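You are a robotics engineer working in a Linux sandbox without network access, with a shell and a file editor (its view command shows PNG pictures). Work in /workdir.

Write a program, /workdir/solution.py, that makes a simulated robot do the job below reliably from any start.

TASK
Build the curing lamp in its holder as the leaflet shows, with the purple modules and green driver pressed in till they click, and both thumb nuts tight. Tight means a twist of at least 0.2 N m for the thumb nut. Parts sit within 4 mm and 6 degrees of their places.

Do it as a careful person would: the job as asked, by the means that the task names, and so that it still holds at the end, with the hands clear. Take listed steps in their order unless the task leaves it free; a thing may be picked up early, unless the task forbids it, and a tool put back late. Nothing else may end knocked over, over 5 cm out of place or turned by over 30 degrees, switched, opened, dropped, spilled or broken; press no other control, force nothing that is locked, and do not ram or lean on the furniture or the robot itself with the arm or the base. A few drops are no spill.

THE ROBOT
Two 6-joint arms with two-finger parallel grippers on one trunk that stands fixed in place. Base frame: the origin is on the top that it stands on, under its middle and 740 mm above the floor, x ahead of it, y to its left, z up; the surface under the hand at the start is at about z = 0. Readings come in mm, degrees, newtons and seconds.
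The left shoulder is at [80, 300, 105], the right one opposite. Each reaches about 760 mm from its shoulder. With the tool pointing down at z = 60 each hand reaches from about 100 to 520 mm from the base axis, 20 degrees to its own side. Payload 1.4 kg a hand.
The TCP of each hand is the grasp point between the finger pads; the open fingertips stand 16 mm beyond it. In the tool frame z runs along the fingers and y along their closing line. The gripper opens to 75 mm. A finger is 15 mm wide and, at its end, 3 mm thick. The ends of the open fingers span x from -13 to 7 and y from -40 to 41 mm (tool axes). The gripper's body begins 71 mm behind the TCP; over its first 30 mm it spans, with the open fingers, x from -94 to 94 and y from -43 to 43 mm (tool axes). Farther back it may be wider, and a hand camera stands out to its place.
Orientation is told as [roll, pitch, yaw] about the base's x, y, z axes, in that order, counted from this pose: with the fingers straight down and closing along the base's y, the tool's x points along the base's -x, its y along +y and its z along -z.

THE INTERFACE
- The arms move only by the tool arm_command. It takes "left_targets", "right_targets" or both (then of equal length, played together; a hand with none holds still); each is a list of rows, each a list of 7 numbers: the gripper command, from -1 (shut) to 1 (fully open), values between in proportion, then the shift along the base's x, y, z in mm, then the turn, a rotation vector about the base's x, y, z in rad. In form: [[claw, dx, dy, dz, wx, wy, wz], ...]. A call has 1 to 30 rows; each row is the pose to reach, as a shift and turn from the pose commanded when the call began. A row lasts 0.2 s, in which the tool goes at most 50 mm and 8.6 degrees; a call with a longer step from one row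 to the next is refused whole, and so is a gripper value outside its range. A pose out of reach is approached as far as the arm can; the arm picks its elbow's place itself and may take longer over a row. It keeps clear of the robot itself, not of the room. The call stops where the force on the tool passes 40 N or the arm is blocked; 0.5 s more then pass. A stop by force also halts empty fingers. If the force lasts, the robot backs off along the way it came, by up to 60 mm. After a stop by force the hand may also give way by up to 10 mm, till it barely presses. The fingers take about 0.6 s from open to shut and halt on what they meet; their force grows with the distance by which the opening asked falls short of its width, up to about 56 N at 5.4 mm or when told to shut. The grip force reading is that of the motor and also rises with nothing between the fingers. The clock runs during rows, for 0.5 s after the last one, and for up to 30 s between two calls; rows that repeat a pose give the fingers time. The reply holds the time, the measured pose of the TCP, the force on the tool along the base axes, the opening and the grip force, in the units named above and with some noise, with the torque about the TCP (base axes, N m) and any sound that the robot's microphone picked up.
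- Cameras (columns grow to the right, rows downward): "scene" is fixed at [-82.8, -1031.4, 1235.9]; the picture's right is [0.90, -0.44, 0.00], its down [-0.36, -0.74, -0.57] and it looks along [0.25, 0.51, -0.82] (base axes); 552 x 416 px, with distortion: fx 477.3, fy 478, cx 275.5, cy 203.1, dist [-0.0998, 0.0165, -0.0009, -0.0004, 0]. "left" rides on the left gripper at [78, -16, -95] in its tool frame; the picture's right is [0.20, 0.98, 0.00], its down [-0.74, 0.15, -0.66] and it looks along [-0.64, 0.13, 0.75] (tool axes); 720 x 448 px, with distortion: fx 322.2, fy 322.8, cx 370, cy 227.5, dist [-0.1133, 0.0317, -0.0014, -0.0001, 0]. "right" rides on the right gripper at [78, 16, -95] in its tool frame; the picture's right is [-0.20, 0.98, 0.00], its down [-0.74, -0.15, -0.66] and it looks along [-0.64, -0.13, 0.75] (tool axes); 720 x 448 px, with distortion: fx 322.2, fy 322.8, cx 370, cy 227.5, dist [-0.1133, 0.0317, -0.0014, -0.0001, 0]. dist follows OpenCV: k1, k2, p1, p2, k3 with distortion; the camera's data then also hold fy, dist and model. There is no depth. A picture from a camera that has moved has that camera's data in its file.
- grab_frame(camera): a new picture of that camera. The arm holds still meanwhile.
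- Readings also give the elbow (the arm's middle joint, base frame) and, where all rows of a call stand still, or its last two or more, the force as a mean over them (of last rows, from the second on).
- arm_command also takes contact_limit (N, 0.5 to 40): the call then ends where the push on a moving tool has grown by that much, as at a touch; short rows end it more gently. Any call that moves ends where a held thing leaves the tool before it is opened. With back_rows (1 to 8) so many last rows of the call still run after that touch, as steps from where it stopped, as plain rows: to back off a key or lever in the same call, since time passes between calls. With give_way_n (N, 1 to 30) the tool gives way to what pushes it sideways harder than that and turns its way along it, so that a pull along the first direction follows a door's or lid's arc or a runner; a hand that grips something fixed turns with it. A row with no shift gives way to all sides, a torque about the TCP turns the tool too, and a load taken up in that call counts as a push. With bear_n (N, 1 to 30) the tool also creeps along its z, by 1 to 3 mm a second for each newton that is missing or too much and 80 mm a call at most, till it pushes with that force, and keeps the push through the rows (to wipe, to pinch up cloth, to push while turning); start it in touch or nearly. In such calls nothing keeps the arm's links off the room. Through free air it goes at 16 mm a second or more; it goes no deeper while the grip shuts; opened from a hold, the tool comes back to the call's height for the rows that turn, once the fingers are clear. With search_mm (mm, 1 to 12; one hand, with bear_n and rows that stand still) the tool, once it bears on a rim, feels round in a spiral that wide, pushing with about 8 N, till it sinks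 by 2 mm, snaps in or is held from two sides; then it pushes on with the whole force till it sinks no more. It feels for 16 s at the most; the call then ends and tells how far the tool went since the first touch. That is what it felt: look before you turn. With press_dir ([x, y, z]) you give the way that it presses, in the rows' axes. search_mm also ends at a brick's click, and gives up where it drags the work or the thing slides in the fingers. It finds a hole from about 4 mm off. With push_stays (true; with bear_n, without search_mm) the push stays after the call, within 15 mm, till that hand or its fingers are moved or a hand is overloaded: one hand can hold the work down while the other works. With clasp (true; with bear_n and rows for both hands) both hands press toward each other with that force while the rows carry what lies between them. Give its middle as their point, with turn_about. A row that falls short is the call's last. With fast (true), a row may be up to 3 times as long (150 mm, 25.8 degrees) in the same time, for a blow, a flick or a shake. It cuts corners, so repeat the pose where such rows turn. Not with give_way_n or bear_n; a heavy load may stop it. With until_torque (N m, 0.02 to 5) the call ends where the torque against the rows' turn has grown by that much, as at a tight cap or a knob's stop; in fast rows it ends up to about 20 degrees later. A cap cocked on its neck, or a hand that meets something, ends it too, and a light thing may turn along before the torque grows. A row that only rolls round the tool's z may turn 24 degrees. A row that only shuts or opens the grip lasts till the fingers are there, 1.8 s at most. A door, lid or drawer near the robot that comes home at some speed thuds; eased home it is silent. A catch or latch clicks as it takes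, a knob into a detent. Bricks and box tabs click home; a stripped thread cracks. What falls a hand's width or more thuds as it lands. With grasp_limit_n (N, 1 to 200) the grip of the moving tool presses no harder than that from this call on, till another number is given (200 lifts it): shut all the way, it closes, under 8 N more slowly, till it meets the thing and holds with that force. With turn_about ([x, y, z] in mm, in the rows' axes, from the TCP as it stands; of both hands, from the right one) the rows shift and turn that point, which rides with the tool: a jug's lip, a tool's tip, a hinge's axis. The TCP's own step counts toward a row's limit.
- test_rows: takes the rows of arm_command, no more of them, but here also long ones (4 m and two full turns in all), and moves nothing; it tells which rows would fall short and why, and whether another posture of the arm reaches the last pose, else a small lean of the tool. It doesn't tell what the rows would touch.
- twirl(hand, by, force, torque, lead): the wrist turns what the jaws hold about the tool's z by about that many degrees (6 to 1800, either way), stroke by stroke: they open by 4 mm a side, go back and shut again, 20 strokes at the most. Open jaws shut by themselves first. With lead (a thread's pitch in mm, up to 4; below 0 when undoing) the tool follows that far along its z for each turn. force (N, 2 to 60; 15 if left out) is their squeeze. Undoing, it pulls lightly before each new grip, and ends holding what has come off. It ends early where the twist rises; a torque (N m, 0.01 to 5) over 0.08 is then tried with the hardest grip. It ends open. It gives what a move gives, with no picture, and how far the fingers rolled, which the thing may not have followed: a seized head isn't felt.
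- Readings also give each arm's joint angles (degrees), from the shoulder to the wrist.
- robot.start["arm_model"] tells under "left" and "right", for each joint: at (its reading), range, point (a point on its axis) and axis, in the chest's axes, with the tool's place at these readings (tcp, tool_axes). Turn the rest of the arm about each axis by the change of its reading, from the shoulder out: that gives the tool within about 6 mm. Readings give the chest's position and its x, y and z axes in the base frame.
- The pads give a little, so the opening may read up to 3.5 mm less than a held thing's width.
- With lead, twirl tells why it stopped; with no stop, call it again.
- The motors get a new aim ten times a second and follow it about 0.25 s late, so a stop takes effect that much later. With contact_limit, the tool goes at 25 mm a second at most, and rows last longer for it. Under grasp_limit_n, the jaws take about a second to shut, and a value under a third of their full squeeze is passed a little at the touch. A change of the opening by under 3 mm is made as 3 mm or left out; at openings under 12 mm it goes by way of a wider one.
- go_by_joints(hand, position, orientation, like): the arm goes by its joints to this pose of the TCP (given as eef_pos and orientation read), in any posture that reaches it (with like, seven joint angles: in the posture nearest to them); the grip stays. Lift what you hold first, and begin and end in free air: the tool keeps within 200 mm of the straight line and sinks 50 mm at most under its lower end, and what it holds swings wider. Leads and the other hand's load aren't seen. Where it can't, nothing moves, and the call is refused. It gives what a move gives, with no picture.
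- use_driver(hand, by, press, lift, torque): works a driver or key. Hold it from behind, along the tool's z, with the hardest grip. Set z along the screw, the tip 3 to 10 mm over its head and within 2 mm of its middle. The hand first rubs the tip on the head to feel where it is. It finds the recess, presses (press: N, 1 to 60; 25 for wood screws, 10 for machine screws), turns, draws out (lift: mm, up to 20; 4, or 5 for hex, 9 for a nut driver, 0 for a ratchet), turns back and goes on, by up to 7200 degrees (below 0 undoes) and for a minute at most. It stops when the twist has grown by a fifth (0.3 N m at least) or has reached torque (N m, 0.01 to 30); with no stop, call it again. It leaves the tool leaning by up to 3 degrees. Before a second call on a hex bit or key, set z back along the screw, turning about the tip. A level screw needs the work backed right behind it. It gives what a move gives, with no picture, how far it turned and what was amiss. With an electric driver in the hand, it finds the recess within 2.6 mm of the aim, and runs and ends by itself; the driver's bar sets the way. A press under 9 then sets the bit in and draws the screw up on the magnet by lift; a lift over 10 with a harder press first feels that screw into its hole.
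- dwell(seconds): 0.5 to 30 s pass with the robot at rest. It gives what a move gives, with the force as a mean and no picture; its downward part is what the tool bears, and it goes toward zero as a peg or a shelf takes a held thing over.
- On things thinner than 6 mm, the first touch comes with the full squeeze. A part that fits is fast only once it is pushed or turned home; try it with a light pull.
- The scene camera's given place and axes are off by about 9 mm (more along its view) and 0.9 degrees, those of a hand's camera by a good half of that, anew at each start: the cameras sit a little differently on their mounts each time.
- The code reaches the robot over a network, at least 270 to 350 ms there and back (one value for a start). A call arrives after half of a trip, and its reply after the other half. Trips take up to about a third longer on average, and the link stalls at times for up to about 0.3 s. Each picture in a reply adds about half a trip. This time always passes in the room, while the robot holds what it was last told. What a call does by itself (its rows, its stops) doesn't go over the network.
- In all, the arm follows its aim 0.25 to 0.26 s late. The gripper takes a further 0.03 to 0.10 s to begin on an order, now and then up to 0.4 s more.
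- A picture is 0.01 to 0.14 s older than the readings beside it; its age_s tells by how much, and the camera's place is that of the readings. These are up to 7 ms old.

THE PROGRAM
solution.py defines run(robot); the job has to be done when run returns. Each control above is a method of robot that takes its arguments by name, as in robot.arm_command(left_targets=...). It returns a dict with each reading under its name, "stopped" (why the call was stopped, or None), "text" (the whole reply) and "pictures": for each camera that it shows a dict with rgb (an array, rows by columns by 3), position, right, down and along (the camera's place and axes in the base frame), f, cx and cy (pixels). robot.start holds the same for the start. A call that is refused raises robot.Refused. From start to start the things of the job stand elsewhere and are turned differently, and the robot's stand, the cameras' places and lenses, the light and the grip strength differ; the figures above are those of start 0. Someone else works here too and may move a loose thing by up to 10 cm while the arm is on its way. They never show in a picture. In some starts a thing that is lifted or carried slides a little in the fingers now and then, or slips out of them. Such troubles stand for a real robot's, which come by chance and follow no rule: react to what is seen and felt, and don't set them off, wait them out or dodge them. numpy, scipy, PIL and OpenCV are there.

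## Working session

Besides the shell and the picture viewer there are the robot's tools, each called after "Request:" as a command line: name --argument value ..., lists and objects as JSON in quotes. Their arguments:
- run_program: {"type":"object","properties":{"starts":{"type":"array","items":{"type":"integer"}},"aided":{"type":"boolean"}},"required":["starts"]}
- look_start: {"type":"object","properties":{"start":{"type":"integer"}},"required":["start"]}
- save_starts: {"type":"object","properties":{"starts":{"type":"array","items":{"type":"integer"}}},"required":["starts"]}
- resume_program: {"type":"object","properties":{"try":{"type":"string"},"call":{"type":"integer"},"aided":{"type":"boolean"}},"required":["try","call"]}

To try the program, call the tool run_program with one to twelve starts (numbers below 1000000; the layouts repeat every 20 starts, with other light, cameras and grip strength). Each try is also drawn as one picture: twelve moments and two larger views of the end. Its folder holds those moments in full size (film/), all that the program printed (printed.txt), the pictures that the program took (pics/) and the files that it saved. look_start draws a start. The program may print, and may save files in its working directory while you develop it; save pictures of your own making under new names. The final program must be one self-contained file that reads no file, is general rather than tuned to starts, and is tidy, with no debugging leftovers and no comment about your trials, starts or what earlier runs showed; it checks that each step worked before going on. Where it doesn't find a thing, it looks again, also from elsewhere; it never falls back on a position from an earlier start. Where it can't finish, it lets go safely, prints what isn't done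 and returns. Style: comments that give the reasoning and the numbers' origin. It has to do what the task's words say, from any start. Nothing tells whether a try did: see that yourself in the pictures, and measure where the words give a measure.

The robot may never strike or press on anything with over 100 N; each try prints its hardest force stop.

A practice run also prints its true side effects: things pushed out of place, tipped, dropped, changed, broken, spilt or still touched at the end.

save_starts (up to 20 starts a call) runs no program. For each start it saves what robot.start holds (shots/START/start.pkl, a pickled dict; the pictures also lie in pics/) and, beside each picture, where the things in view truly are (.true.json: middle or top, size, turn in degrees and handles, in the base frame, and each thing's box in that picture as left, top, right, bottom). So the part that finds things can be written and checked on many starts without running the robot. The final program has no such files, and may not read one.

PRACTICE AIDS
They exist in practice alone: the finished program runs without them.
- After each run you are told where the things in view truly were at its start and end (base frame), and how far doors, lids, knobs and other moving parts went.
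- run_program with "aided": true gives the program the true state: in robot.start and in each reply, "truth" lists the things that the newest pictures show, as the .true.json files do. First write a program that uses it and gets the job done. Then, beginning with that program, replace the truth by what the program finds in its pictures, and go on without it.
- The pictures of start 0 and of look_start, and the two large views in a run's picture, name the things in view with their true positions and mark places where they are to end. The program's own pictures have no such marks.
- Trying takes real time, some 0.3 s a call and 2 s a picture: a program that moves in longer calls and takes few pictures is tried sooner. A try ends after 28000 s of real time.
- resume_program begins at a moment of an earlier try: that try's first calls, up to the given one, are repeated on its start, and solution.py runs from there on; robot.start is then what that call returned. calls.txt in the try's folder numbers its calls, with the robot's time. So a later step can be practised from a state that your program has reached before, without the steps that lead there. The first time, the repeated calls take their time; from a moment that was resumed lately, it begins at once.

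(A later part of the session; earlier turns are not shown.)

```bash
cd /workdir; cat src/g_plan.py src/h_find.py
```

```text
# ---------------------------------------------------------------------------
# Kinds of part, and the choice of arm and grasp
# ---------------------------------------------------------------------------


def laid(shape, rotation):
    """The pose in which a shape that is turned like this rests on the origin."""
    points = shape.points @ rotation.T
    low, high = points.min(axis=0), points.max(axis=0)
    return frame([*-(low + high)[:2] / 2, -low[2]], rotation)


class Kind:
    """What the job needs to know of a kind of part.

    size: along x, y and z. colour: weights whose sum is lower on its top than round it.
    tip: height of the fingertips over the foot in a grasp, so that they clear what the
    part goes into. guide: height over its seat at which that begins to guide it.
    weight: in N, from how far it makes the arm sag. grasps: yaws of the hand to the
    part, none if it is round. squeeze: in N; thin walls get less than the full grip.
    """

    def __init__(self, name, shape, size, colour, tip, guide, weight, grasps=(), squeeze=200):
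        self.name, self.shape, self.size, self.colour = name, shape, np.array(size, float), colour
        self.tip, self.guide, self.weight, self.squeeze = tip, guide, weight, squeeze
        self.round, self.long, self.grasps = not grasps, size[1] > 100, grasps or (0,)
        self.turns = range(0, 360, 15 if self.round else 180)  # all look alike
        self.proper, self.toppled = self, []


class Toppled(Kind):
    """A kind of part as it lies after a fall: spun about its z, then tilted about the y of its new frame."""

    def __init__(self, kind, tilt, spin=0):
        shape = Assembly((kind.shape, laid(kind.shape, turn(Y * tilt * DEG) @ turn(Z * spin * DEG))))
        grasps = () if kind.round and tilt == 180 else (0, 180)  # the fingers close along the axis of the tilt
        super().__init__(kind.name, shape, np.ptp(shape.points, axis=0), kind.colour, 2.5, 0, kind.weight, grasps,
                         kind.squeeze)
        self.proper, self.turns = kind, self.turns if tilt == 180 else (0,)
        self.tilt = tilt  #DBG


MODULE = Kind('light module', module_shape(), (24, 24, 14), PURPLE, 8, 3.5, 0.1)
DRIVER = Kind('driver', driver_shape(), (44, 26, 36), GREEN, 16, 4.6, 0.6, (0, 90))
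REFLECTOR = Kind('reflector', reflector_shape(), (33, 33, 28), BRIGHT, 14, 9.5, 0.2, squeeze=30)
HOUSING = Kind('housing', housing_shape(), (50, 184, 56), DARK, 15, STUD_TOP - DECK, 2.6, (90,))
LENS = Kind('rod lens', lens_shape(), (20, 135, 20), PALE, 4.5, 18.75, 1.0, (90,))
HOOD = Kind('hood', hood_shape(), (50, 184, 24), ORANGE, 7, 19, 0.6, (90,))
NUT = Kind('thumb nut', nut_shape(), (26, 26, 16), GOLD, 7, 2, 0.3)

# How else the small parts can come to rest. At 45 degrees a nut lies on its hub and its rim.
MODULE.toppled = [Toppled(MODULE, 90), Toppled(MODULE, 180)]
DRIVER.toppled = [Toppled(DRIVER, 90), Toppled(DRIVER, 90, 90), Toppled(DRIVER, 180, 90)]
REFLECTOR.toppled = [Toppled(REFLECTOR, 90), Toppled(REFLECTOR, 180)]
NUT.toppled = [Toppled(NUT, 45), Toppled(NUT, 90), Toppled(NUT, 180)]


# The leaflet's steps: the kind of part, and where along the base and how high its foot comes to rest.
STEPS = ([(MODULE, y, DECK) for y in SOCKETS] + [(DRIVER, DRIVER_SOCKET, DECK)]
         + [(REFLECTOR, y, 50.5) for y in SOCKETS]
         + [(HOUSING, MIDDLE, DECK), (LENS, MIDDLE, 82), (HOOD, MIDDLE, 83)]
         + [(NUT, y, STUD_TOP - 0.5) for y in STUDS])


class Thing:
    def __init__(self, shape, pose):
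        self.shape, self.pose = shape, pose


class Part(Thing):
    """A part, and how well it was seen. In the tool's frame: how it was taken, and how it is held by now."""

    DOUBTFUL = -0.7  # a merit below that of any clear sighting

    def __init__(self, kind, pose, merit=0.0):
        super().__init__(kind.shape, pose)
        self.kind, self.merit, self.taken, self.grip = kind, merit, None, None

    def overlaps(self, other):
        """Whether the two would fill the same place, so that one sighting is old or false."""
        spines, room = [], -6  # mm that sightings may err by
        for part in (self, other):
            half = part.kind.size[:2] / 2
            spines.append(apply(part.pose, np.outer(np.linspace(-1, 1, 15), [*(half - half.min()), 0]))[:, :2])
            room += half.min()
        return np.linalg.norm(spines[0][:, None] - spines[1], axis=-1).min() < room


class Grasp:
    """The tool's pose in a part's frame. The hand may lean about the closing line, which adds reach.

    Where others stand close by, it may open with less to spare, or take a long part off its middle.
    """

    def __init__(self, kind, yaw, lean, spare=18, aside=0):
        self.kind, self.lean = kind, lean
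        self.width = kind.size[0 if yaw == 90 else 1]
        self.opening = self.width + spare
        self.cost = (lean / 8) ** 2 + (18 - spare) / 2 + abs(aside) / 2
        # The part's axis passes the middle of the pads' share of it, 10 mm from the tips at most.
        pose = hand_at(0 * Z, yaw, lean)
        pads = apply(pose, (0, 0, 16 - min(kind.size[2] - kind.tip, 20) / 2))
        lowest = apply(pose, [(6.2, 0, 16), (-5.7, 0, 16)])[:, 2].min()
        self.pose = shifted(pose, at(-pads[0], aside - pads[1], kind.tip - lowest))


def clearance(tool, opening, things):
    """Least distance of the hand and its camera from the things, and from the table."""
    hand, back = hand_shape(opening), inverse(tool)
    least = min(20, apply(tool, CAMERA.points)[:, 2].min() - 20)
    tips = apply(tool, hand.points[hand.points[:, 2] > 0])
    for thing in things:
        points = apply(back @ thing.pose, thing.shape.points)
        points = points[(np.abs(points[:, 0]) < 130) & (np.abs(points[:, 1]) < 90)]
        if len(points):
            least = min(least, hand.distance(points).min(), CAMERA.distance(points).min(),
                        thing.shape.distance(apply(inverse(thing.pose), tips)).min())
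    return least


def effort(arm, tool, opening, lift, things):
    """A cost for holding a part in this pose: infinite where the hand can't be, high where it is tight."""
    postures = [arm.solve(shifted(tool, height * Z)) for height in (0, lift)]
    room = min(arm.linkage.room(joints) for joints in postures)
    # Nearer than this to the swivel, the hand or its camera would meet the arm's own foot.
    inner = np.linalg.norm((apply(tool, [(0, 0, 0), (100, 0, -90), (-90, 0, -90)]) - arm.linkage.foot)[:, :2], axis=1)
    if room < 2 or inner.min() < 90:
        return np.inf
    gap = clearance(tool, opening, things)
    if gap < 1.5:
        return np.inf
    # A nearly straight elbow holds the tool unsteadily, and a nut needs room to turn clockwise.
    elbow, roll = postures[0][[2, 5]]
    return 30 / gap + 10 / room + 200 / (inner.min() - 80) + max(40 - elbow, 0) ** 2 / 25 + abs(roll + 40) / 50


def alike(kind, pose):
    """The poses in which a part of this kind looks the same."""
    return [pose @ upright(0 * Z, yaw) for yaw in kind.turns]


def easiest(arm, poses, grasp, opening, lift, things):
    """The best of a part's poses for this grasp, with its cost."""
    costs = [effort(arm, pose @ grasp.pose, opening, lift, things) for pose in poses]
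    return min(costs), poses[np.argmin(costs)]


class Transfer:
    """One way to take a part from where it stands to one of the goals."""

    def __init__(self, arm, grasp, part, goals, things):
        self.arm, self.grasp, self.part, self.goal = arm, grasp, part, None
        self.cost, self.origin = easiest(arm, alike(part.kind, part.pose), grasp, grasp.opening, 15, things)
        if self.cost < np.inf:
            cost, self.goal = easiest(arm, goals, grasp, grasp.width + 10, part.kind.guide + 6, things)
            self.cost += cost + grasp.cost


def best_transfer(arms, part, goal, things):
    kind, ways = part.kind, []
    for spare, aside in [(18, 0), (10, 0)] + [(spare, aside) for spare in (18, 10) for aside in (-25, 25) if kind.long]:
        ways += [Transfer(arm, Grasp(kind, yaw, lean, spare, aside), part, alike(kind, goal), things)
                 for arm in arms for yaw in kind.grasps for lean in range(0, 31, 6)]
        if min(way.cost for way in ways) < 30:  # roomy enough
            break
    return min(ways, key=lambda way: way.cost)


def best_turnover(arms, part, things):
    """The easiest way to roll a toppled part toward upright, so that it tips the rest of a quarter turn by itself.

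    A nut on its face tips at 66 degrees. The hand has room over the table for 75, from one lean to the other.
    """
    rolled = laid(part.shape, turn(-Y * 75 * DEG))
    goals = [part.pose @ upright(0 * Z, yaw) @ rolled for yaw in range(0, 360, 30)]
    grasps = [Grasp(part.kind, yaw, lean, spare) for yaw, lean in ((0, -33), (180, 40)) for spare in (18, 10)]
    return min((Transfer(arm, grasp, part, goals, things) for arm in arms for grasp in grasps),
               key=lambda way: way.cost)
# ---------------------------------------------------------------------------
# Finding the parts
# ---------------------------------------------------------------------------


def patch(kind, yaw):
    """For the map cells round a part: how far each is outside its outline, and on which side of its length."""
    cells = int((np.linalg.norm(kind.size[:2]) / 2 + 8) / View.PITCH)
    line = View.PITCH * np.arange(-cells, cells + 1)
    offsets = np.stack(np.meshgrid(line, line), axis=-1) @ turn(Z * yaw * DEG)[:2, :2]
    if kind.round:
        return np.linalg.norm(offsets, axis=-1) - kind.size[0] / 2, offsets[..., 0] > 0
    return (np.abs(offsets) - kind.size[:2] / 2).max(axis=-1), offsets[..., 0] > 0


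def unlikeness(view, kind):
    """A picture that is low where the colour is the part's."""
    tone = view.picture.tone
    if kind is not LENS:
        return tone @ kind.colour.astype(np.float32)
    # The lens is light and faintly blue. Dark things beside a strip mustn't make it count as light.
    light, blue = tone.mean(axis=2), tone[..., 2] - tone[..., 0]
    return np.minimum(2 * np.abs(blue - 0.15), 0.25) - np.maximum(light, np.median(light[view.clear > 0.5]) - 0.1)


def suggest(view, kind, lamp):
    """Poses at which the picture has a patch of the part's colour and outline."""
    foot = TRAY_FLOOR + (8 if kind is LENS else 0)  # the lens lies in its cradle
    top = foot + kind.size[2] * (1 if kind.round else 0.6)
    tone, seen, places = view.from_above(unlikeness(view, kind), top)
    eye, back = view.camera()[:3, 3], inverse(lamp.pose)
    wanted = seen & (np.linalg.norm(places - eye, axis=-1) < SIGHT)
    wanted[wanted] = ~HOLDER.blocks(apply(back, eye), apply(back, places[wanted]))
    yaws, scores = range(0, 1 if kind.round else 180, 15), []
    for yaw in yaws:
        outside, side = patch(kind, yaw)
        depth = 2.5 if kind is REFLECTOR else 10  # only a reflector's rim is sure to be bright
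        core, share = mean_over(tone, seen, (outside <= 0) & (outside > -depth))
        bands = [mean_over(tone, seen, (outside > 2) & (outside < 8) & half)[0] for half in (side, ~side)]
        around = np.minimum(*bands) if kind is LENS else np.mean(bands, axis=0)
        scores.append((around - core) * (share > 0.7) * wanted)
    best = np.argmax(scores, axis=0)
    most = 12 if kind.round or kind is LENS else 4  # small patches and pale strips are common
    return [upright(places[cell] * [1, 1, 0] + foot * Z, yaws[best[cell]])
            for cell in peaks(np.max(scores, axis=0), 0.1, max(15, kind.size[1] / 4), most)]


def refine(picture, kind, start, spread, covers, slack):
    """Fits a part's edges from a close start. slack: how far a long one may be off lengthwise."""
    fit = Fit(picture, kind.shape, start, spread, covers, 6)
    if kind.long:  # the long edges have outvoted the ends so far
        along = lattice((0, slack, 0), (1, 0.4, 1)) @ fit.pose[:3, :3].T
        fit = Fit(picture, kind.shape, picture.slide(kind.shape, fit.pose, covers, along, 1.5)[1], spread, covers, 3)
    return fit


def brass(picture, pose):
    """Whether a nut's top has its colour: there red is near three times blue, and on grey things about equal."""
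    top = apply(pose, [turn(Z * angle * DEG) @ at(8, 0, NUT.size[2]) for angle in range(0, 360, 15)])
    red, _, blue = sample(picture.tone, picture.pixels(top)[None])[0].T
    return np.median(red - blue) > np.log(1.7)


def fit_standing(view, kind, pose, things, span, twist=0, upset=False):
    """Fits a part that stands within span mm and twist degrees of a pose. An upset one may lean on something."""
    camera, covers = view.camera(), view.covers(things)
    given = pose = inverse(camera) @ pose
    pitch = 0 if kind.round else 500 / kind.size[1]  # degrees for 4 mm at its ends
    for span, fineness, twist in ((span, 2, twist), (2, 0.7, pitch / 2)):
        shifts = lattice((span, span, 0), (fineness,) * 3) @ camera[:3, :3]
        yaws = lattice([twist], [pitch * fineness / 2])[:, 0] if pitch else [0]
        tries = [view.picture.slide(kind.shape, pose @ upright(0 * Z, yaw), covers, shifts, 1 + fineness)
                 for yaw in yaws]
        pose = max(tries, key=lambda tried: tried[0])[1]
    spread = (6, 6, 5, 1, 1, 0.01 if kind.round else 5)
    best = refine(view.picture, kind, pose, spread, covers, 14)
    if kind in (REFLECTOR, NUT):  # a highlight may have passed for the outline, so they get other starts too
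        for start, scale in ((given, 1), (pose, 0.975), (given, 0.975)):
            if best.share < 0.8 and (scale == 1 or best.share > 0.4):
                fit = refine(view.picture, kind, frame(scale * start[:3, 3], start[:3, :3]), spread, covers, 14)
                best = fit if fit.share > best.share else best
    if kind.proper is NUT and not brass(view.picture, best.pose):  # its few edges may be found on a screw or a tray's corner
        best.share = 0.0
    if upset and not kind.round:
        middle, shifts = best.pose @ frame(Z * kind.size[2] / 2), lattice((8, 8, 0), (2, 2, 2)) @ camera[:3, :3]
        leans = [(pitch, 0) for pitch in (0, 7, -7, 14, -14)] + [(0, roll) for roll in (12, -12) if kind is not LENS]
        spread = (8, 8, 8, 5, 0.5 if kind is LENS else 5, 5)  # a rod's roll doesn't show
        for lean in leans:
            start = middle @ nudge([0, 0, 0, *lean, 0]) @ frame(-Z * kind.size[2] / 2)
            start = view.picture.slide(kind.shape, start, covers, shifts, 2.5)[1]
            start = Fit(view.picture, kind.shape, start, spread, covers, 9).pose
            fit = refine(view.picture, kind, start, spread, covers, 14)
            best = fit if fit.share > best.share + 0.02 else best
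    return best


def recognise(view, kind, pose, things, span, twist, upset):
    """Fits a part and tells its kind. One that is upset may lie in another way than was thought."""
    found, best = kind, fit_standing(view, kind, pose, things, span, twist, upset and kind is kind.proper)
    to_beat = best.share + 0.1
    for other in [kind.proper, *kind.proper.toppled] if upset else []:
        if other is not kind and to_beat < 1:
            fit = fit_standing(view, other, pose, things, max(span, 12), 180)
            note('toppled', kind, best.share, other, fit.share)  #DBG
            if fit.share > to_beat:
                found, best, to_beat = other, fit, fit.share
    return found, best


def evidence(fit, picture, credit=0):
    """The share of edges found, on that one of the part's four sides on which it is least.

    credit: so many samples count as found on each side, for a part that needn't be wholly in view.
    """
    if not fit.count:
        return 0.0
    along = unit(picture.pixels(apply(fit.pose, fit.place + Y)) - picture.pixels(apply(fit.pose, fit.place)))
    sides = np.round(np.arctan2(dot(fit.normal, along[:, ::-1] * [-1, 1]), dot(fit.normal, along)) / DEG / 90) % 4
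    return min((fit.found[sides == side].sum() + credit) / ((sides == side).sum() + max(credit, 1))
               for side in range(4))


def fit_held(view, part):
    """Fits the part in the hand. Between flat pads it can slide along them and swing about their closing line."""
    def merit(fit):  # the sides of a long part fit anywhere along it, so its ends get more say
        return (fit.share + evidence(fit, view.picture, 2)) / 2 if part.kind.long else fit.share

    tool, covers, across = inverse(view.arm.mount()), view.hand_covers()[:1], np.abs(part.taken[1, :3])
    spread = np.r_[2.5 - 2 * across, 0.7 + 2 * across] * [1, 1, 1, 1, 1, 0.01 if part.kind.round else 1]
    best = Fit(view.picture, part.shape, tool @ part.taken, spread / 2.5, covers, 4)
    for depth in np.arange(0, part.kind.size[2] - part.kind.tip + 4, 12):  # it may hang on by its very top
        shifts, tries = (lattice((9, 0, 9), (1, 1, 1)) + depth * Z) @ tool[:3, :3].T, []
        for swing in range(-12, 13, 4):
            swung = tool @ frame(8 * Z, turn(Y * swing * DEG)) @ frame(-8 * Z) @ part.taken
            contrast, pose = view.picture.slide(part.shape, swung, covers, shifts, 2)
            moved = np.linalg.norm(pose[:3, 3] - swung[:3, 3])
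            tries.append((contrast - 0.01 * moved - 0.01 * abs(swing), pose))
        slid = refine(view.picture, part.kind, max(tries, key=lambda tried: tried[0])[1], spread, covers, 8)
        if merit(slid) > merit(best) + (0.15 if depth else 0.06):
            best = slid
        if merit(best) > 0.8:
            break
    return best


def look_at_load(arm):
    """Sees how the part sits in the hand by now. Returns the view."""
    view, part = look(arm), arm.load
    fit = fit_held(view, part)
    say('in hand', round(fit.share, 2), fit.count, step_of(arm.mount() @ fit.pose @ inverse(part.taken)), 'tip', apply(inverse(arm.mount() @ fit.pose), 16 * Z)[2].round(1))  #DBG
    if fit.share > 0.45:
        part.grip = arm.mount() @ fit.pose
        view.held = [(part.shape, part.grip)]
    return view


def fit_lamp(view, lamp, things, span):
    """Fits the lamp within span mm of where it is thought to be."""
    camera, covers = view.camera(), view.covers(things)
    expected = inverse(camera) @ lamp.pose
    shifts = lattice((span, span, span / 2), (1, 1, 1.5)) @ camera[:3, :3]
    start = view.picture.slide(lamp.shape, expected, covers, shifts, 1.5)[1]
    spread = span * np.array([0.35, 0.35, 0.3, 0.04, 0.04, 0.09])  # the span is about three deviations
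    return Fit(view.picture, lamp.shape, expected, spread, covers, 4, start)


def level(pose):
    return upright(pose[:3, 3], yaw_of(pose))


def find_parts(view, kind, lamp, upset):
    """The parts of a kind that stand on the trays or the table.

    One that is upset, as after a fall, may lie askew and close to other things, so less is asked of its sighting.
    """
    camera, parts, doubt = view.camera(), [], 0.1 * upset
    span, twist = (6, 0) if kind.round else (10, 90) if kind is DRIVER else (24, 15)  # how far a patch may be off
    for pose in suggest(view, kind, lamp):
        fit = fit_standing(view, kind, pose, [lamp], span, twist, upset)
        found, sure = camera @ fit.pose, evidence(fit, view.picture)
        note('find', kind.name, fit.share, sure, fit.count, found, np.linalg.norm(fit.pose[:3, 3]))  #DBG
        far = found[0, 3] > 445  # there stands the leaflet, whose drawings look like the parts
        stands = (-8 < found[2, 3] < pose[2, 3] + (22 if upset else 12)
                  and HOLDER.distance(apply(inverse(lamp.pose) @ found, 0 * Z)) > (5 if upset else 14))
        fits = fit.share > (0.75 if kind is LENS else 0.6) - doubt and sure > (0.55 if far else 0.35 - doubt)
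        # The pale ends of the lens may not show on a grey tray. Its sides will do if they show for most of its length.
        faint = kind is LENS and not far and fit.share > 0.8 and fit.count > 105
        if stands and (fits or faint) and fit.count > 30:
            merit = sure - np.linalg.norm(fit.pose[:3, 3]) / 400  # from 0.5 close by to -0.6 at the limit of sight
            if (kind.round or kind is LENS) and (far or fit.share < 0.75):  # so plain an outline is easily mistaken
                merit -= 1.5
            if faint:  # enough to go there, but any sighting with both ends is better
                merit = max(merit if fits else -np.inf, Part.DOUBTFUL + 0.05)
            parts.append(Part(kind, found if upset else level(found), merit))
    return parts
```

```bash
cd /workdir; sed -n 1,300p src/i_job.py
```

```text
# ---------------------------------------------------------------------------
# Bringing a held part home
# ---------------------------------------------------------------------------


class Trouble(Exception):
    """The job can't go on."""


class Miss(Exception):
    """An attempt went wrong, and another may work."""


class Fitting:
    """A held part on its way to a seat. Heights count from the seat; x and y are the anchor's."""

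    LIGHT = -2.5 * Z  # N; a push that just overcomes the friction of the joints
    REST = 2.6        # a module waits on its catch at 2 mm, and on the rim of its socket at 3.5

    def __init__(self, arm, anchor, seat=np.eye(4)):
        self.arm, self.anchor, self.seat, self.kind = arm, anchor, seat, arm.load.kind
        self.snaps = arm.link.snaps  # heard before this part's turn

    def tool(self, height, x=0.0, y=0.0, turned=np.eye(3)):
        part = frame(self.seat[:3, 3] + (x, y, height), turned @ self.seat[:3, :3])
        return self.anchor.pose @ part @ inverse(self.arm.load.grip)

    def offset(self):
        return (inverse(self.anchor.pose) @ self.arm.pose() @ self.arm.load.grip - self.seat)[:3, 3]

    def height(self):
        return self.offset()[2]

    def sink(self, height):
        """Eases the part down and then leans on it. Pushed in free air it would drift aside."""
        poses = [self.tool(h) for h in np.r_[np.linspace(self.height(), height, 6)[1:], height, height]]
        self.arm.creep(poses, np.outer([0, 0, 0, 0, 0.5, 1, 1], self.LIGHT))
        say('sink', round(height, 1), self.offset(), self.arm['contact_force'])  #DBG

    def search(self, radius=9):
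        """Rubs the part round in a spiral on what holds it up. It trails the command by several mm.

        A long part has to meet two holes or slots, so it is also turned to and fro.
        """
        height = self.height() - 1
        radii = np.r_[np.linspace(2, radius, 5 * radius), radius * np.linspace(0.75, 0, 4), 0]
        wiggle = self.kind.long * np.minimum(radii / 3, 3) * np.sin(1.3 * np.arange(len(radii)))
        self.arm.creep([self.tool(height, r * np.cos(0.8 * i), r * np.sin(0.8 * i), turn(Z * yaw * DEG))
                        for i, (r, yaw) in enumerate(zip(radii, wiggle))], self.LIGHT)
        say('SEARCH', radius, self.offset())  #DBG

    def lower(self):
        """Brings the part down in stages, with ever wider searches where it is held up. Returns whether it is down."""
        radius, ledge = 0, np.inf
        while self.arm.holds() and not self.arm.astray:
            aim = self.height() - max(6, self.kind.guide / 6)
            aim = aim if aim > self.REST else -1
            self.sink(aim)
            *aside, height = self.offset()
            if height < self.REST and aim < 0:
                return True
            if height < self.kind.guide - 8:  # it is well in its guide, so the hand needn't pull against that
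                self.seat = shifted(self.seat, [*(aside - np.clip(aside, -1.5, 1.5)), 0])
            if height > aim + 2.5:
                if self.kind.long and height < min(12, ledge - 6):
                    look_at_load(self.arm)  # it may be down already, having slid in the fingers on the way
                    if self.height() < self.REST:
                        return True
                radius, ledge = (9, height) if height < ledge - 6 else (radius + 3, ledge)
                if radius > 15:
                    break
                self.search(radius)
        return False

    def hook(self):
        """The lens has about a millimetre of room at each end. So one end goes in first and slides up to its wall."""
        def tool(end, depth, y, tilt):
            rise = self.kind.size[1] / 2 * np.sin(tilt * DEG)
            return self.tool(self.kind.guide - depth + rise, 0, end * y, turn(-X * end * tilt * DEG))

        end = max((-1, 1), key=lambda end: self.arm.linkage.room(self.arm.solve(tool(end, 0, 0, 5))))
        self.arm.settle(tool(end, -3, -3.5, 5), 0.8)
        self.arm.creep([tool(end, depth, -3.5, 5) for depth in (-1, 1, 3, 5, 6, 6)])
        say('hook in', end, self.offset())  #DBG
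        self.arm.creep([tool(end, 6, y, 5) for y in (-2, -0.5, 1, 2.5, 3.5, 3.5)])
        say('hook at wall', self.offset(), self.arm['contact_force'])  #DBG
        self.arm.creep([tool(end, 6, 3.5, tilt) for tilt in np.linspace(5, 0, 8)], 1.0 * end * self.anchor.pose[:3, 1])
        say('hook level', self.offset(), self.arm['contact_force'])  #DBG

    def centre(self):
        """Draws the lens back from the wall that it was set against. An end that lies on top of a wall drops in."""
        eased, y = shifted(self.arm.pose(self.arm.aim), 1.5 * Z), 0.0
        for _ in range(4):
            if abs(self.offset()[1]) > 0.5:
                y = np.clip(y - self.offset()[1], -10, 10)
                self.arm.creep([shifted(eased, y * self.anchor.pose[:3, 1])] * 3)
                say('centre', y, self.offset())  #DBG

    def clicked(self):
        return self.arm.link.snaps > self.snaps

    def click(self):
        """Presses till the catch snaps, which takes about 15 N."""
        posture, push = self.arm.joints, 3
        for goal in (12, 16, 19, 22, 26):
            pushes = np.r_[np.linspace(push, goal, 2 + (goal - push) // 3)[1:], goal]
            self.arm.send([posture] * len(pushes), np.outer(pushes, -Z))
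            push = goal
            say('press', goal, self.clicked(), self.offset(), step_of(inverse(self.arm.pose(posture)) @ self.arm.pose())[3:], self.arm['contact_force'])  #DBG
            if self.clicked() or self.arm.astray:
                break
        if not self.arm.astray:
            self.arm.send([posture] * 5, np.outer(np.linspace(push, 2, 6)[1:], -Z))

    def fast(self):
        """Whether the part stays down in a light pull. A loose one comes up over half the way, in spite of friction."""
        height, posture = self.height(), self.arm.joints
        self.arm.send([posture] * 4, np.outer([1, 3, 5, 5], Z))
        rise = self.height() - height
        say('pull', rise, self.arm.spring(5), self.arm['contact_force'])  #DBG
        self.arm.send([posture] * 2)
        return self.arm.holds() and rise < max(2, self.arm.spring(5) / 3)

    def caught(self):
        """Whether something holds the part from the sides. A free one follows 6 of the 10 mm, a held one 2."""
        height, ends = self.height() - 4, []
        for y in (5, -5, 0):
            self.arm.go(self.tool(height, 0, y), 0.3)
            ends.append(self.offset()[1])
        say('caught', ends[0] - ends[1], self.offset())  #DBG
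        return ends[0] - ends[1] < 3.5

    def sweep(self, height, angles):
        """Postures that turn the part by these angles in turn, as far as the joints have room."""
        postures = (self.arm.solve(self.tool(height, turned=turn(Z * angle * DEG))) for angle in angles)
        return list(takewhile(lambda joints: self.arm.linkage.room(joints) > 2, postures))

    def start_thread(self):
        """Sets a nut onto the chamfer of its stud, and turns it on under a light push."""
        self.sink(-2)
        if not self.caught():
            self.search()
            if not self.caught():
                return False
        # Far out the wrist can turn only a little, so there it begins with a turn back.
        height = self.height() - 1
        on = self.sweep(height, range(0, -200, -5))
        back = self.sweep(height, range(0, 120 - 5 * len(on), 5))
        for path in (back, back[::-1] + on):
            if path:
                self.arm.follow(path, pace=2, forces=self.LIGHT, fast=True)
        say('started', 5 * len(on), 5 * len(back), self.offset(), self.arm['moment'])  #DBG
        return self.fast()

    def insert(self):
        """Takes the part from just over its guide to its seat. Returns whether it is home."""
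        if self.kind is NUT:
            return self.start_thread()
        if self.kind is LENS:
            self.hook()
        down = self.lower()
        if self.kind is LENS and down:
            self.centre()
        if self.kind not in (MODULE, DRIVER):
            return down
        if self.arm.holds() and not self.arm.astray:
            self.click()
        return self.clicked()  # a pull wouldn't tell a part that is latched from one that is wedged


# ---------------------------------------------------------------------------
# The job
# ---------------------------------------------------------------------------


class Job:
    # Where a hand looks from when it seeks something. The radius, height and lean of each ring
    # show the table from about 155, 80 and 285 mm off the arm's foot outward.
    RINGS = ((180, 190, 10), (120, 165, 3), (300, 180, 15))
    AZIMUTHS = (0, 35, 70, -35, -70)

    def __init__(self, robot):
        self.link = Link(robot)
        self.calibration = Calibration(self.link.arms)
        self.steps = list(STEPS)  # those that are still to do
        self.arms = []            # those that are calibrated
        self.lamp = None          # the base with all that is mounted on it
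        self.loose = []           # sightings of parts, the best first
        self.snags = []           # places where a finger has landed
        self.upset = None         # the kind of a part that has fallen, or doesn't show as it should
        self.twists = []          # to which the nuts were tightened, N m

    def travel(self, arm, pose):
        for other in self.link.arms:
            if other is not arm:
                other.park()
        if arm.load is None:
            return arm.travel(pose, HIGH)
        # Any part that is still to come may stand anywhere, since someone may have moved it.
        level = TRAY_FLOOR + max([28] + [kind.size[2] for kind, _, _ in self.steps[1:]])
        return arm.travel(pose, Relief(level, apply(self.lamp.pose, self.lamp.shape.points)))

    def look_from(self, arm, *vantage):
        arm.opening = 4  # shut fingers hide least
        self.travel(arm, arm.vantage(*vantage))
        return look(arm)

    # ----- Getting to know the robot and the table -----

    def calibrate(self, arm):
        """Finds the lamp with this arm's camera and views it from all round. Returns the views."""
        calibration, views = self.calibration, []
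        vantages = [(azimuth, *ring) for ring in self.RINGS for azimuth in self.AZIMUTHS]
        if calibration.lamp is not None:
            vantages = [arm.overlook(calibration.lamp[:3, 3], aside) for aside in (0, 15, -15)]
        for vantage in vantages:
            views.append(self.look_from(arm, *vantage))
            fit = find_lamp(views[-1])
            say('first', arm.side, fit and (round(fit.share, 2), fit.count))  #DBG
            if fit and fit.share > 0.7:
                calibration.add_lamp(views[-1], fit)
                break
        else:
            return []
        # Near and far and to both sides, so that every joint's error shows.
        for aside, radius, lean in ((-45, 200, 10), (-30, 440, 20), (30, 440, 20), (45, 200, 10)):
            lamp = calibration.lamp
            azimuth = np.clip(bearing(lamp[:3, 3] - arm.linkage.foot) + aside, -70, 70)
            radius = min(radius, 320 / np.cos(azimuth * DEG))  # the hand stays short of the leaflet
            view = self.look_from(arm, azimuth, radius, 165, lean, lamp[:3, 3])
            views.append(view)
            fit = find_lamp(view)
            if not fit or fit.share < 0.7:  # a ring may be hidden, but by now the lamp's place is roughly known
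                expected = inverse(view.camera()) @ lamp
                fit = Fit(view.picture, LAMP, expected, (9, 9, 9, 2, 2, 2), view.hand_covers(), 14)
            say('cal', round(fit.share, 2), fit.count, step_of(inverse(calibration.lamp) @ view.camera() @ fit.pose))  #DBG
            if fit.share > 0.7 and fit.count > 80:
                calibration.add_lamp(view, fit)
        self.arms.append(arm)
        return views

    def prepare(self):
        """Calibrates the arms, and enters the parts that showed meanwhile."""
        right, left = self.link.arms
        for arm in (right, left):
            view = View(arm, self.link.robot.start['pictures'][arm.side])
            self.calibration.add_fingers(view, find_fingers(view))
        views = []
        for arm in (right, left, right):  # an arm that didn't find the lamp may learn of it from the other
            if arm not in self.arms:
                views += self.calibrate(arm)
        if not self.arms:
            raise Trouble('the lamp base was not found')
        self.lamp = Thing(Assembly((BASE, np.eye(4))), self.calibration.lamp)
        for view in views:
            self.notice(view)

    def known(self, kind, least=Part.DOUBTFUL):
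        """The best sightings of a kind, as many as there are parts left."""
        parts = [part for part in self.loose if part.kind is kind and part.merit > least]
        return parts[:sum(step[0] is kind for step in self.steps)]

    def notice(self, view):
        """Enters the parts that a view shows. One that is missing loses merit, but still counts as an obstacle."""
        sightings, self.loose = self.loose, []
        for part in sightings:
            part.merit -= 0.4 * view.shows(part)
        for kind in dict.fromkeys(step[0] for step in self.steps):
            sightings += find_parts(view, kind, self.lamp, kind is self.upset)
        for part in sorted(sightings, key=lambda part: -part.merit):
            if not any(part.overlaps(other) for other in self.loose):
                self.loose.append(part)

    def forget(self, part):
        self.loose = [other for other in self.loose if not other.overlaps(part)]

    def obstacles(self, part):
        return [self.lamp] + self.snags + [other for other in self.loose if not other.overlaps(part)]

    def survey(self, kind, spacing):
        """Looks over the table till a part of this kind turns up. Failing that, it takes the part to be upset."""
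        say('SURVEY', kind.name, stamp())  #DBG
        views = []
        for radius, height, lean in self.RINGS:
            for arm in sorted(self.arms, key=lambda arm: arm.parked):
                for azimuth in sorted(self.AZIMUTHS):
                    views.append(self.look_from(arm, spacing * azimuth, radius, height, lean))
                    self.notice(views[-1])
                    if self.known(kind):
                        return
        self.upset = kind
        for view in views:
            self.notice(view)

    def seek(self, kind):
        """The sightings to go by. A doubtful one serves only if the part has fallen, or a survey gave no better."""
        for spacing in (1, 0.75):  # a second survey looks from between the places of the first
            if not self.known(kind, -np.inf if kind is self.upset else Part.DOUBTFUL):
                self.survey(kind, spacing)
        parts = self.known(kind) or self.known(kind, -np.inf)[:1]
```

```bash
cd /workdir; sed -n 300,600p src/i_job.py
```

```text
        parts = self.known(kind) or self.known(kind, -np.inf)[:1]
        if not parts:
            raise Trouble(f'no {kind.name} was found')
        return parts[:1] if parts[0].pose[2, 3] > DECK - 10 else parts  # one on the lamp is in the way of the others

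    def track_lamp(self, view, span, things=()):
        """The base has a millimetre of play in its holder, and the calibration errs by up to four."""
        fit = fit_lamp(view, self.lamp, things, span)
        say('lamp', round(fit.share, 2), fit.count, step_of(inverse(self.lamp.pose) @ view.camera() @ fit.pose))  #DBG
        if fit.share > 0.5 and fit.count > 30:
            self.lamp.pose = view.camera() @ fit.pose

    # ----- Moving a part -----

    def plan(self, kind, goal):
        """The easiest way to bring one of the parts of a kind to a goal."""
        for _ in range(2):
            ways = [best_transfer(self.arms, part, goal, self.obstacles(part)) for part in self.seek(kind)]
            way = min(ways, key=lambda way: way.cost)
            if way.cost < np.inf:
                return way
            say('NO WAY', kind.name, [(p.kind.name, p.pose[:3, 3]) for p in self.loose])  #DBG
            self.loose, self.snags = [], []  # what seems to be in the way may have been moved, or misread
        raise Trouble(f'the {kind.name} is out of reach')

    def confirm(self, way, span, twist=0, around=True):
        """Looks whether the part is still there and, with around, whether the fingers still have room."""
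        view, part, upset = look(way.arm), way.part, way.part.kind is self.upset
        mark('hover' if twist else 'middle' if around else 'near')  #DBG
        fit = fit_standing(view, part.kind, part.pose, [self.lamp], span, twist, upset)
        say('refit', span, round(fit.share, 2), fit.count, round(evidence(fit, view.picture, 2), 2), step_of(inverse(part.pose) @ view.camera() @ fit.pose), (view.camera() @ fit.pose)[2, 3].round(1))  #DBG
        self.forget(part)
        # A long part's sides fit anywhere along it, so its ends count too; close up, little of them is in view.
        if fit.share < 0.48 or evidence(fit, view.picture, 2 if around else 6) < 0.28:
            say('NOT THERE', true_near(part.pose, part.kind))  #DBG
            raise Miss
        found = view.camera() @ fit.pose
        if part.kind.long and not around and evidence(fit, view.picture, 2) < 0.5:
            found = found @ frame(-Y * (inverse(part.pose) @ found)[1, 3])  # lengthwise, the look before knew better
        part.pose = found if upset else level(found)
        self.loose.append(Part(part.kind, part.pose, 1.0))
        if around:
            self.notice(view)
            if effort(way.arm, part.pose @ way.grasp.pose, way.grasp.opening, 15, self.obstacles(part)) == np.inf:
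                say('REPLAN')  #DBG
                raise Miss

    def pick(self, way):
        """Takes the part. It may be moved at any time, so the hand looks three times on its way down."""
        arm, part, grasp = way.arm, way.part, way.grasp
        part.pose = way.origin

        def tool(height):
            return part.pose @ frame(height * Z) @ grasp.pose

        over = part.kind.size[2] - part.kind.tip + 8
        arm.opening = grasp.opening
        # Higher than the tallest part, and drawn back to have both ends in view.
        self.travel(arm, tool(max(over + 27, 62)) @ frame(X * part.kind.size[1] / 4))
        self.confirm(way, 20, 6)
        arm.go(tool(over + 10))
        arm.settle(tool(over), 2.5)
        self.confirm(way, 6)
        arm.settle(tool(over), 2.0)
        if arm.descend(tool, over, 4):
            self.confirm(way, 3, around=False)
            arm.settle(tool(0), 1.2)
        say('at grasp', step_of(inverse(tool(0)) @ arm.pose()))  #DBG
        if arm.pose()[2, 3] > tool(3.5)[2, 3]:  # a finger has landed on something; the next grasp keeps off there
            say('SNAG', true_near(part.pose, part.kind, self, arm))  #DBG
            tips = apply(arm.pose(), [(0, side * (grasp.opening / 2 + 1.5), 16) for side in (-1, 1)])
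            self.snags += [Thing(SNAG, frame(tip)) for tip in tips]
            raise Miss
        self.forget(part)
        arm.grip(0, grasp_limit_n=part.kind.squeeze)
        say('grip', arm['grip_width'], arm['grip_force'])  #DBG
        if arm.astray or abs(arm['grip_width'] - grasp.width + 1) > 3:  # the pads give by about 1 mm
            say('BAD GRIP', true_near(part.pose, part.kind, self, arm))  #DBG
            raise Miss
        part.grip = part.taken = inverse(arm.pose()) @ part.pose
        part.grip[1, 3] = 0  # the fingers have centred it
        way.origin, arm.load, arm.width = part.pose, part, arm['grip_width']

    def sight(self, fitting, span):
        """Sees how the part sits in the hand and where the lamp is. In one picture, the arm's errors drop out."""
        if not fitting.arm.holds():
            raise Miss
        self.track_lamp(look_at_load(fitting.arm), span)
        mark('over' if span > 3 else 'close')  #DBG
        say('aligned', fitting.offset())  #DBG

    def align(self, fitting):
        """Brings the held part just over its guide."""
        arm, kind = fitting.arm, fitting.kind
        pose = fitting.tool(kind.guide + 20)  # from here the seat shows in front of a small part
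        if kind.long:
            # It would hide the lamp but for one stud, so the hand first stands aside, clear of the arm's own foot.
            asides = [shifted(pose, pose[:3, :3] @ at(back, across * np.sign(arm.seat[1, 3]), 0) * [1, 1, 0])
                      for back, across in ((60, -90), (60, -60), (0, 100))]
            pose = next((aside for aside in asides if arm.radius(aside) > 135), pose)
        self.travel(arm, pose)
        self.sight(fitting, 7)
        if kind.long:
            self.travel(arm, fitting.tool(kind.guide + 14))
        for _ in range(3):
            arm.settle(fitting.tool(kind.guide + 3), 1.5)
            self.sight(fitting, 1.5 if kind.long else 3)
            if np.linalg.norm(fitting.offset()[:2]) < 4:  # after a larger correction, look again
                break
        inject(self)  #DBG
        arm.settle(fitting.tool(kind.guide + 3), 0.5)

    def release(self, way):
        arm, part = way.arm, way.part
        arm.send([arm.joints])  # ends the push, or the hand would drop as the fingers open
        part.pose, arm.load = arm.pose() @ part.grip, None
        arm.grip(way.grasp.width + 10)
        arm.go(shifted(arm.pose(), (part.kind.size[2] + 20) * Z))

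    def deliver(self, way):
        """Takes the held part to its seat and lets go of it."""
        seat = inverse(self.lamp.pose) @ way.goal
        for _ in range(3):
            fitting = Fitting(way.arm, self.lamp, seat)
            self.align(fitting)
            if fitting.insert():
                return self.release(way)
            # Fingertips that reach within 5 mm of a module's foot land on the socket's rim. That takes a new grasp.
            deep = way.part.kind is MODULE and apply(inverse(way.part.grip), 16 * Z)[2] < 5
            if deep or not way.arm.holds():
                break
            say('AGAIN', stamp())  #DBG
        raise Miss

    def seated(self, way, seat):
        """Looks whether the part lies on its seat, and returns just where."""
        view, part = look(way.arm), way.part
        mark('after')  #DBG
        self.track_lamp(view, 4, [part])
        expected = inverse(view.camera()) @ self.lamp.pose @ seat
        spread = (2, 2, 0.5, 1, 1, 0.01 if part.kind.round else 1)
        fit = Fit(view.picture, part.shape, expected, spread, view.covers([self.lamp]), 6)
        miss = step_of(inverse(expected) @ fit.pose)
        say('seated', round(fit.share, 2), fit.count, miss, true_near(self.lamp.pose @ seat, part.kind))  #DBG
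        if fit.share < 0.45 or np.linalg.norm(miss[:3]) > 4:  # the task allows 4 mm
            say('NOT SEATED')  #DBG
            self.loose.insert(0, Part(part.kind, level(part.pose), 2.0))
            raise Miss
        # A long part has a millimetre of play; what goes beyond that is an error of the view.
        return seat @ upright(np.clip(miss[:3], -1, 1) * [1, 1, 0], miss[5]) if part.kind.long else seat

    def start_over(self, way):
        """Frees the hand after a miss, and looks where the part is now."""
        arm, part, places = way.arm, way.part, [way.origin[:3, 3]]
        if arm.holds():
            say('PUT BACK')  #DBG
            fitting = Fitting(arm, Thing(None, way.origin))
            self.travel(arm, fitting.tool(20))
            arm.settle(fitting.tool(9), 1.2)
            for height in (3, -1):
                fitting.sink(height)
            self.release(way)
            self.loose.insert(0, Part(part.kind, level(part.pose), 0.5))
        else:
            if arm.load:  # it has slipped out, and the arm stopped there
                say('LOST', arm['grip_width'], arm.pose()[:3, 3], true_near(arm.pose(), part.kind, self, arm))  #DBG
                self.upset = part.kind
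                places.append(arm.pose()[:3, 3])
                if np.linalg.norm((arm.pose() @ part.grip - way.goal)[:2, 3]) < 20:  # it may have dropped onto its seat
                    self.loose.insert(0, Part(part.kind, way.goal, 2.0))
            arm.load = None
            arm.grip(way.grasp.opening)
            arm.go(shifted(arm.pose(), part.kind.size[2] * Z))
        for place in places:
            self.notice(self.look_from(arm, *arm.overlook(place)))

    def mount(self, kind, seat):
        """Brings a part of this kind home, and returns its pose on the lamp."""
        for _ in range(8):
            way = self.plan(kind, self.lamp.pose @ seat)
            say('==', kind.name, way.arm.side, 'lean', way.grasp.lean, 'cost', round(way.cost, 1), way.part.pose[:3, 3], 'merit', round(way.part.merit, 2), 'known', len(self.loose), stamp())  #DBG
            try:
                self.pick(way)
                self.deliver(way)
                return seat if kind is NUT else self.seated(way, seat)  # a nut has stood a pull already
            except Miss:
                self.start_over(way)
        raise Trouble(f'the {kind.name} could not be mounted')

    # ----- The nuts -----

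    def stroke(self, arm, pose, grasp):
        """The postures of the widest clockwise turn that the arm can give a nut."""
        tools = [pose @ upright(0 * Z, yaw) @ grasp.pose for yaw in range(0, 360, 5)]
        postures = [arm.solve(tool) for tool in tools if effort(arm, tool, 36, 8, []) < np.inf]
        postures.sort(key=lambda joints: joints[5])
        gaps = np.flatnonzero(np.diff([joints[5] for joints in postures]) > 8) + 1
        return max(np.split(np.array(postures), gaps), key=len)

    def tighten(self, seat):
        """Runs a nut down in strokes of the wrist, and pulls it tight."""
        end = shifted(seat, -6 * Z)  # where it ends; the pads are long enough for all the way
        grasps = [Grasp(NUT, 0, lean) for lean in (0, 6, 12, 18)]
        choices = [(self.stroke(arm, self.lamp.pose @ end, grasp), arm, grasp) for arm in self.arms for grasp in grasps]
        path, arm, grasp = max(choices, key=lambda choice: len(choice[0]) - 1.5 * choice[2].lean)
        say('stroke', arm.side, grasp.lean, 5 * len(path), stamp())  #DBG
        if len(path) < 12:
            raise Trouble('a thumb nut is out of reach')
        arm.opening = 38
        self.travel(arm, shifted(arm.pose(path[len(path) // 2]), 25 * Z))
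        self.track_lamp(look(arm), 7, [Thing(NUT.shape, self.lamp.pose @ seat)])
        path = self.stroke(arm, self.lamp.pose @ end, grasp)
        arm.go(arm.pose(path[len(path) // 2]), 0.3)
        arm.follow(path[len(path) // 2::-1], pace=3, fast=True)
        idle, turned = [0.07], 0  # the twist that the wrist's own friction shows, N m
        while turned < 3000:      # 6 mm of a 1 mm thread take 2200 degrees
            arm.grip(0, grasp_limit_n=35)
            if abs(arm['grip_width'] - 25) > 3:
                raise Trouble('a thumb nut came off its stud')
            whole = arm.follow(path, pace=3, fast=True, until_torque=0.15)
            twist, done = arm['moment'][2], path[:1 + np.searchsorted(path[:, 5], arm.joints[5])]
            say('turned', whole, 5 * len(done), twist, arm['contact_force'], arm['grip_width'])  #DBG
            turned += max(5 * len(done), 100)
            arm.grip(36)
            arm.follow(done[::-1], pace=3, fast=True)
            if whole and twist < np.median(idle) + 0.08:
                idle.append(twist)
                continue
            twist = self.pull_tight(arm, path, np.median(idle))
            if twist > 0.28:  # the task's 0.2 N m, and the 0.08 by which the friction varies
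                self.twists.append(twist)
                arm.go(shifted(arm.pose(), 30 * Z))
                return
        raise Trouble('a thumb nut does not get tight')

    def pull_tight(self, arm, path, idle):
        """Turns on in small steps with the full grip till the nut is well tight. Returns the twist that it took."""
        arm.grip(0, grasp_limit_n=200)
        twist = 0.0
        for joints in path[1:11]:
            arm.send([joints] * 2)
            twist = max(twist, arm['moment'][2] - idle)
            say('tight', round(twist, 2), arm['moment'][2], arm['contact_force'], arm.joints[5].round(1))  #DBG
            if twist > 0.35:
                break
        arm.grip(36)
        arm.follow(path[:1])
        return twist

    def build(self):
        if self.lamp is None:  #DBG
            self.prepare()  #DBG
        #FINAL self.prepare()
        while self.steps:
            save(self)  #DBG
            kind, y, z = self.steps[0]
            seat = self.mount(kind, frame((0, y, z)))
            if kind is NUT:
                self.tighten(seat)
                seat = shifted(seat, -5.5 * Z)
            # A reflector has play on its module, so its edges are no guide to the lamp.
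            self.lamp.shape.members.append((kind.shape.blank() if kind is REFLECTOR else kind.shape, seat))
            self.steps, self.snags, self.upset = self.steps[1:], [], None

    def withdraw(self):
        """Takes the hands well clear. The one that worked last keeps the table in view."""
        for arm in self.link.arms:
            if arm['grip_force'] > 3:  # still shut on a nut
                arm.grip(min(arm['grip_width'] + 12, 75))
            arm.park(toward=300 * X)
            if arm.parked:
                arm.grip(4)  # shut fingers hide least


def run(robot):
    robot = Spy(robot)  #DBG
    job = Job(robot)
    job = restore(job, robot)  #DBG
    try:
        job.build()
        print(f'Done: {job.link.snaps} clicks heard, nuts tightened to', *np.round(job.twists, 2), 'N m')
    except Trouble as trouble:
        print(f'Not done, as {trouble}:', ', '.join(step[0].name for step in job.steps))
    finally:  #DBG
        finish(job)  #DBG
    job.withdraw()
```

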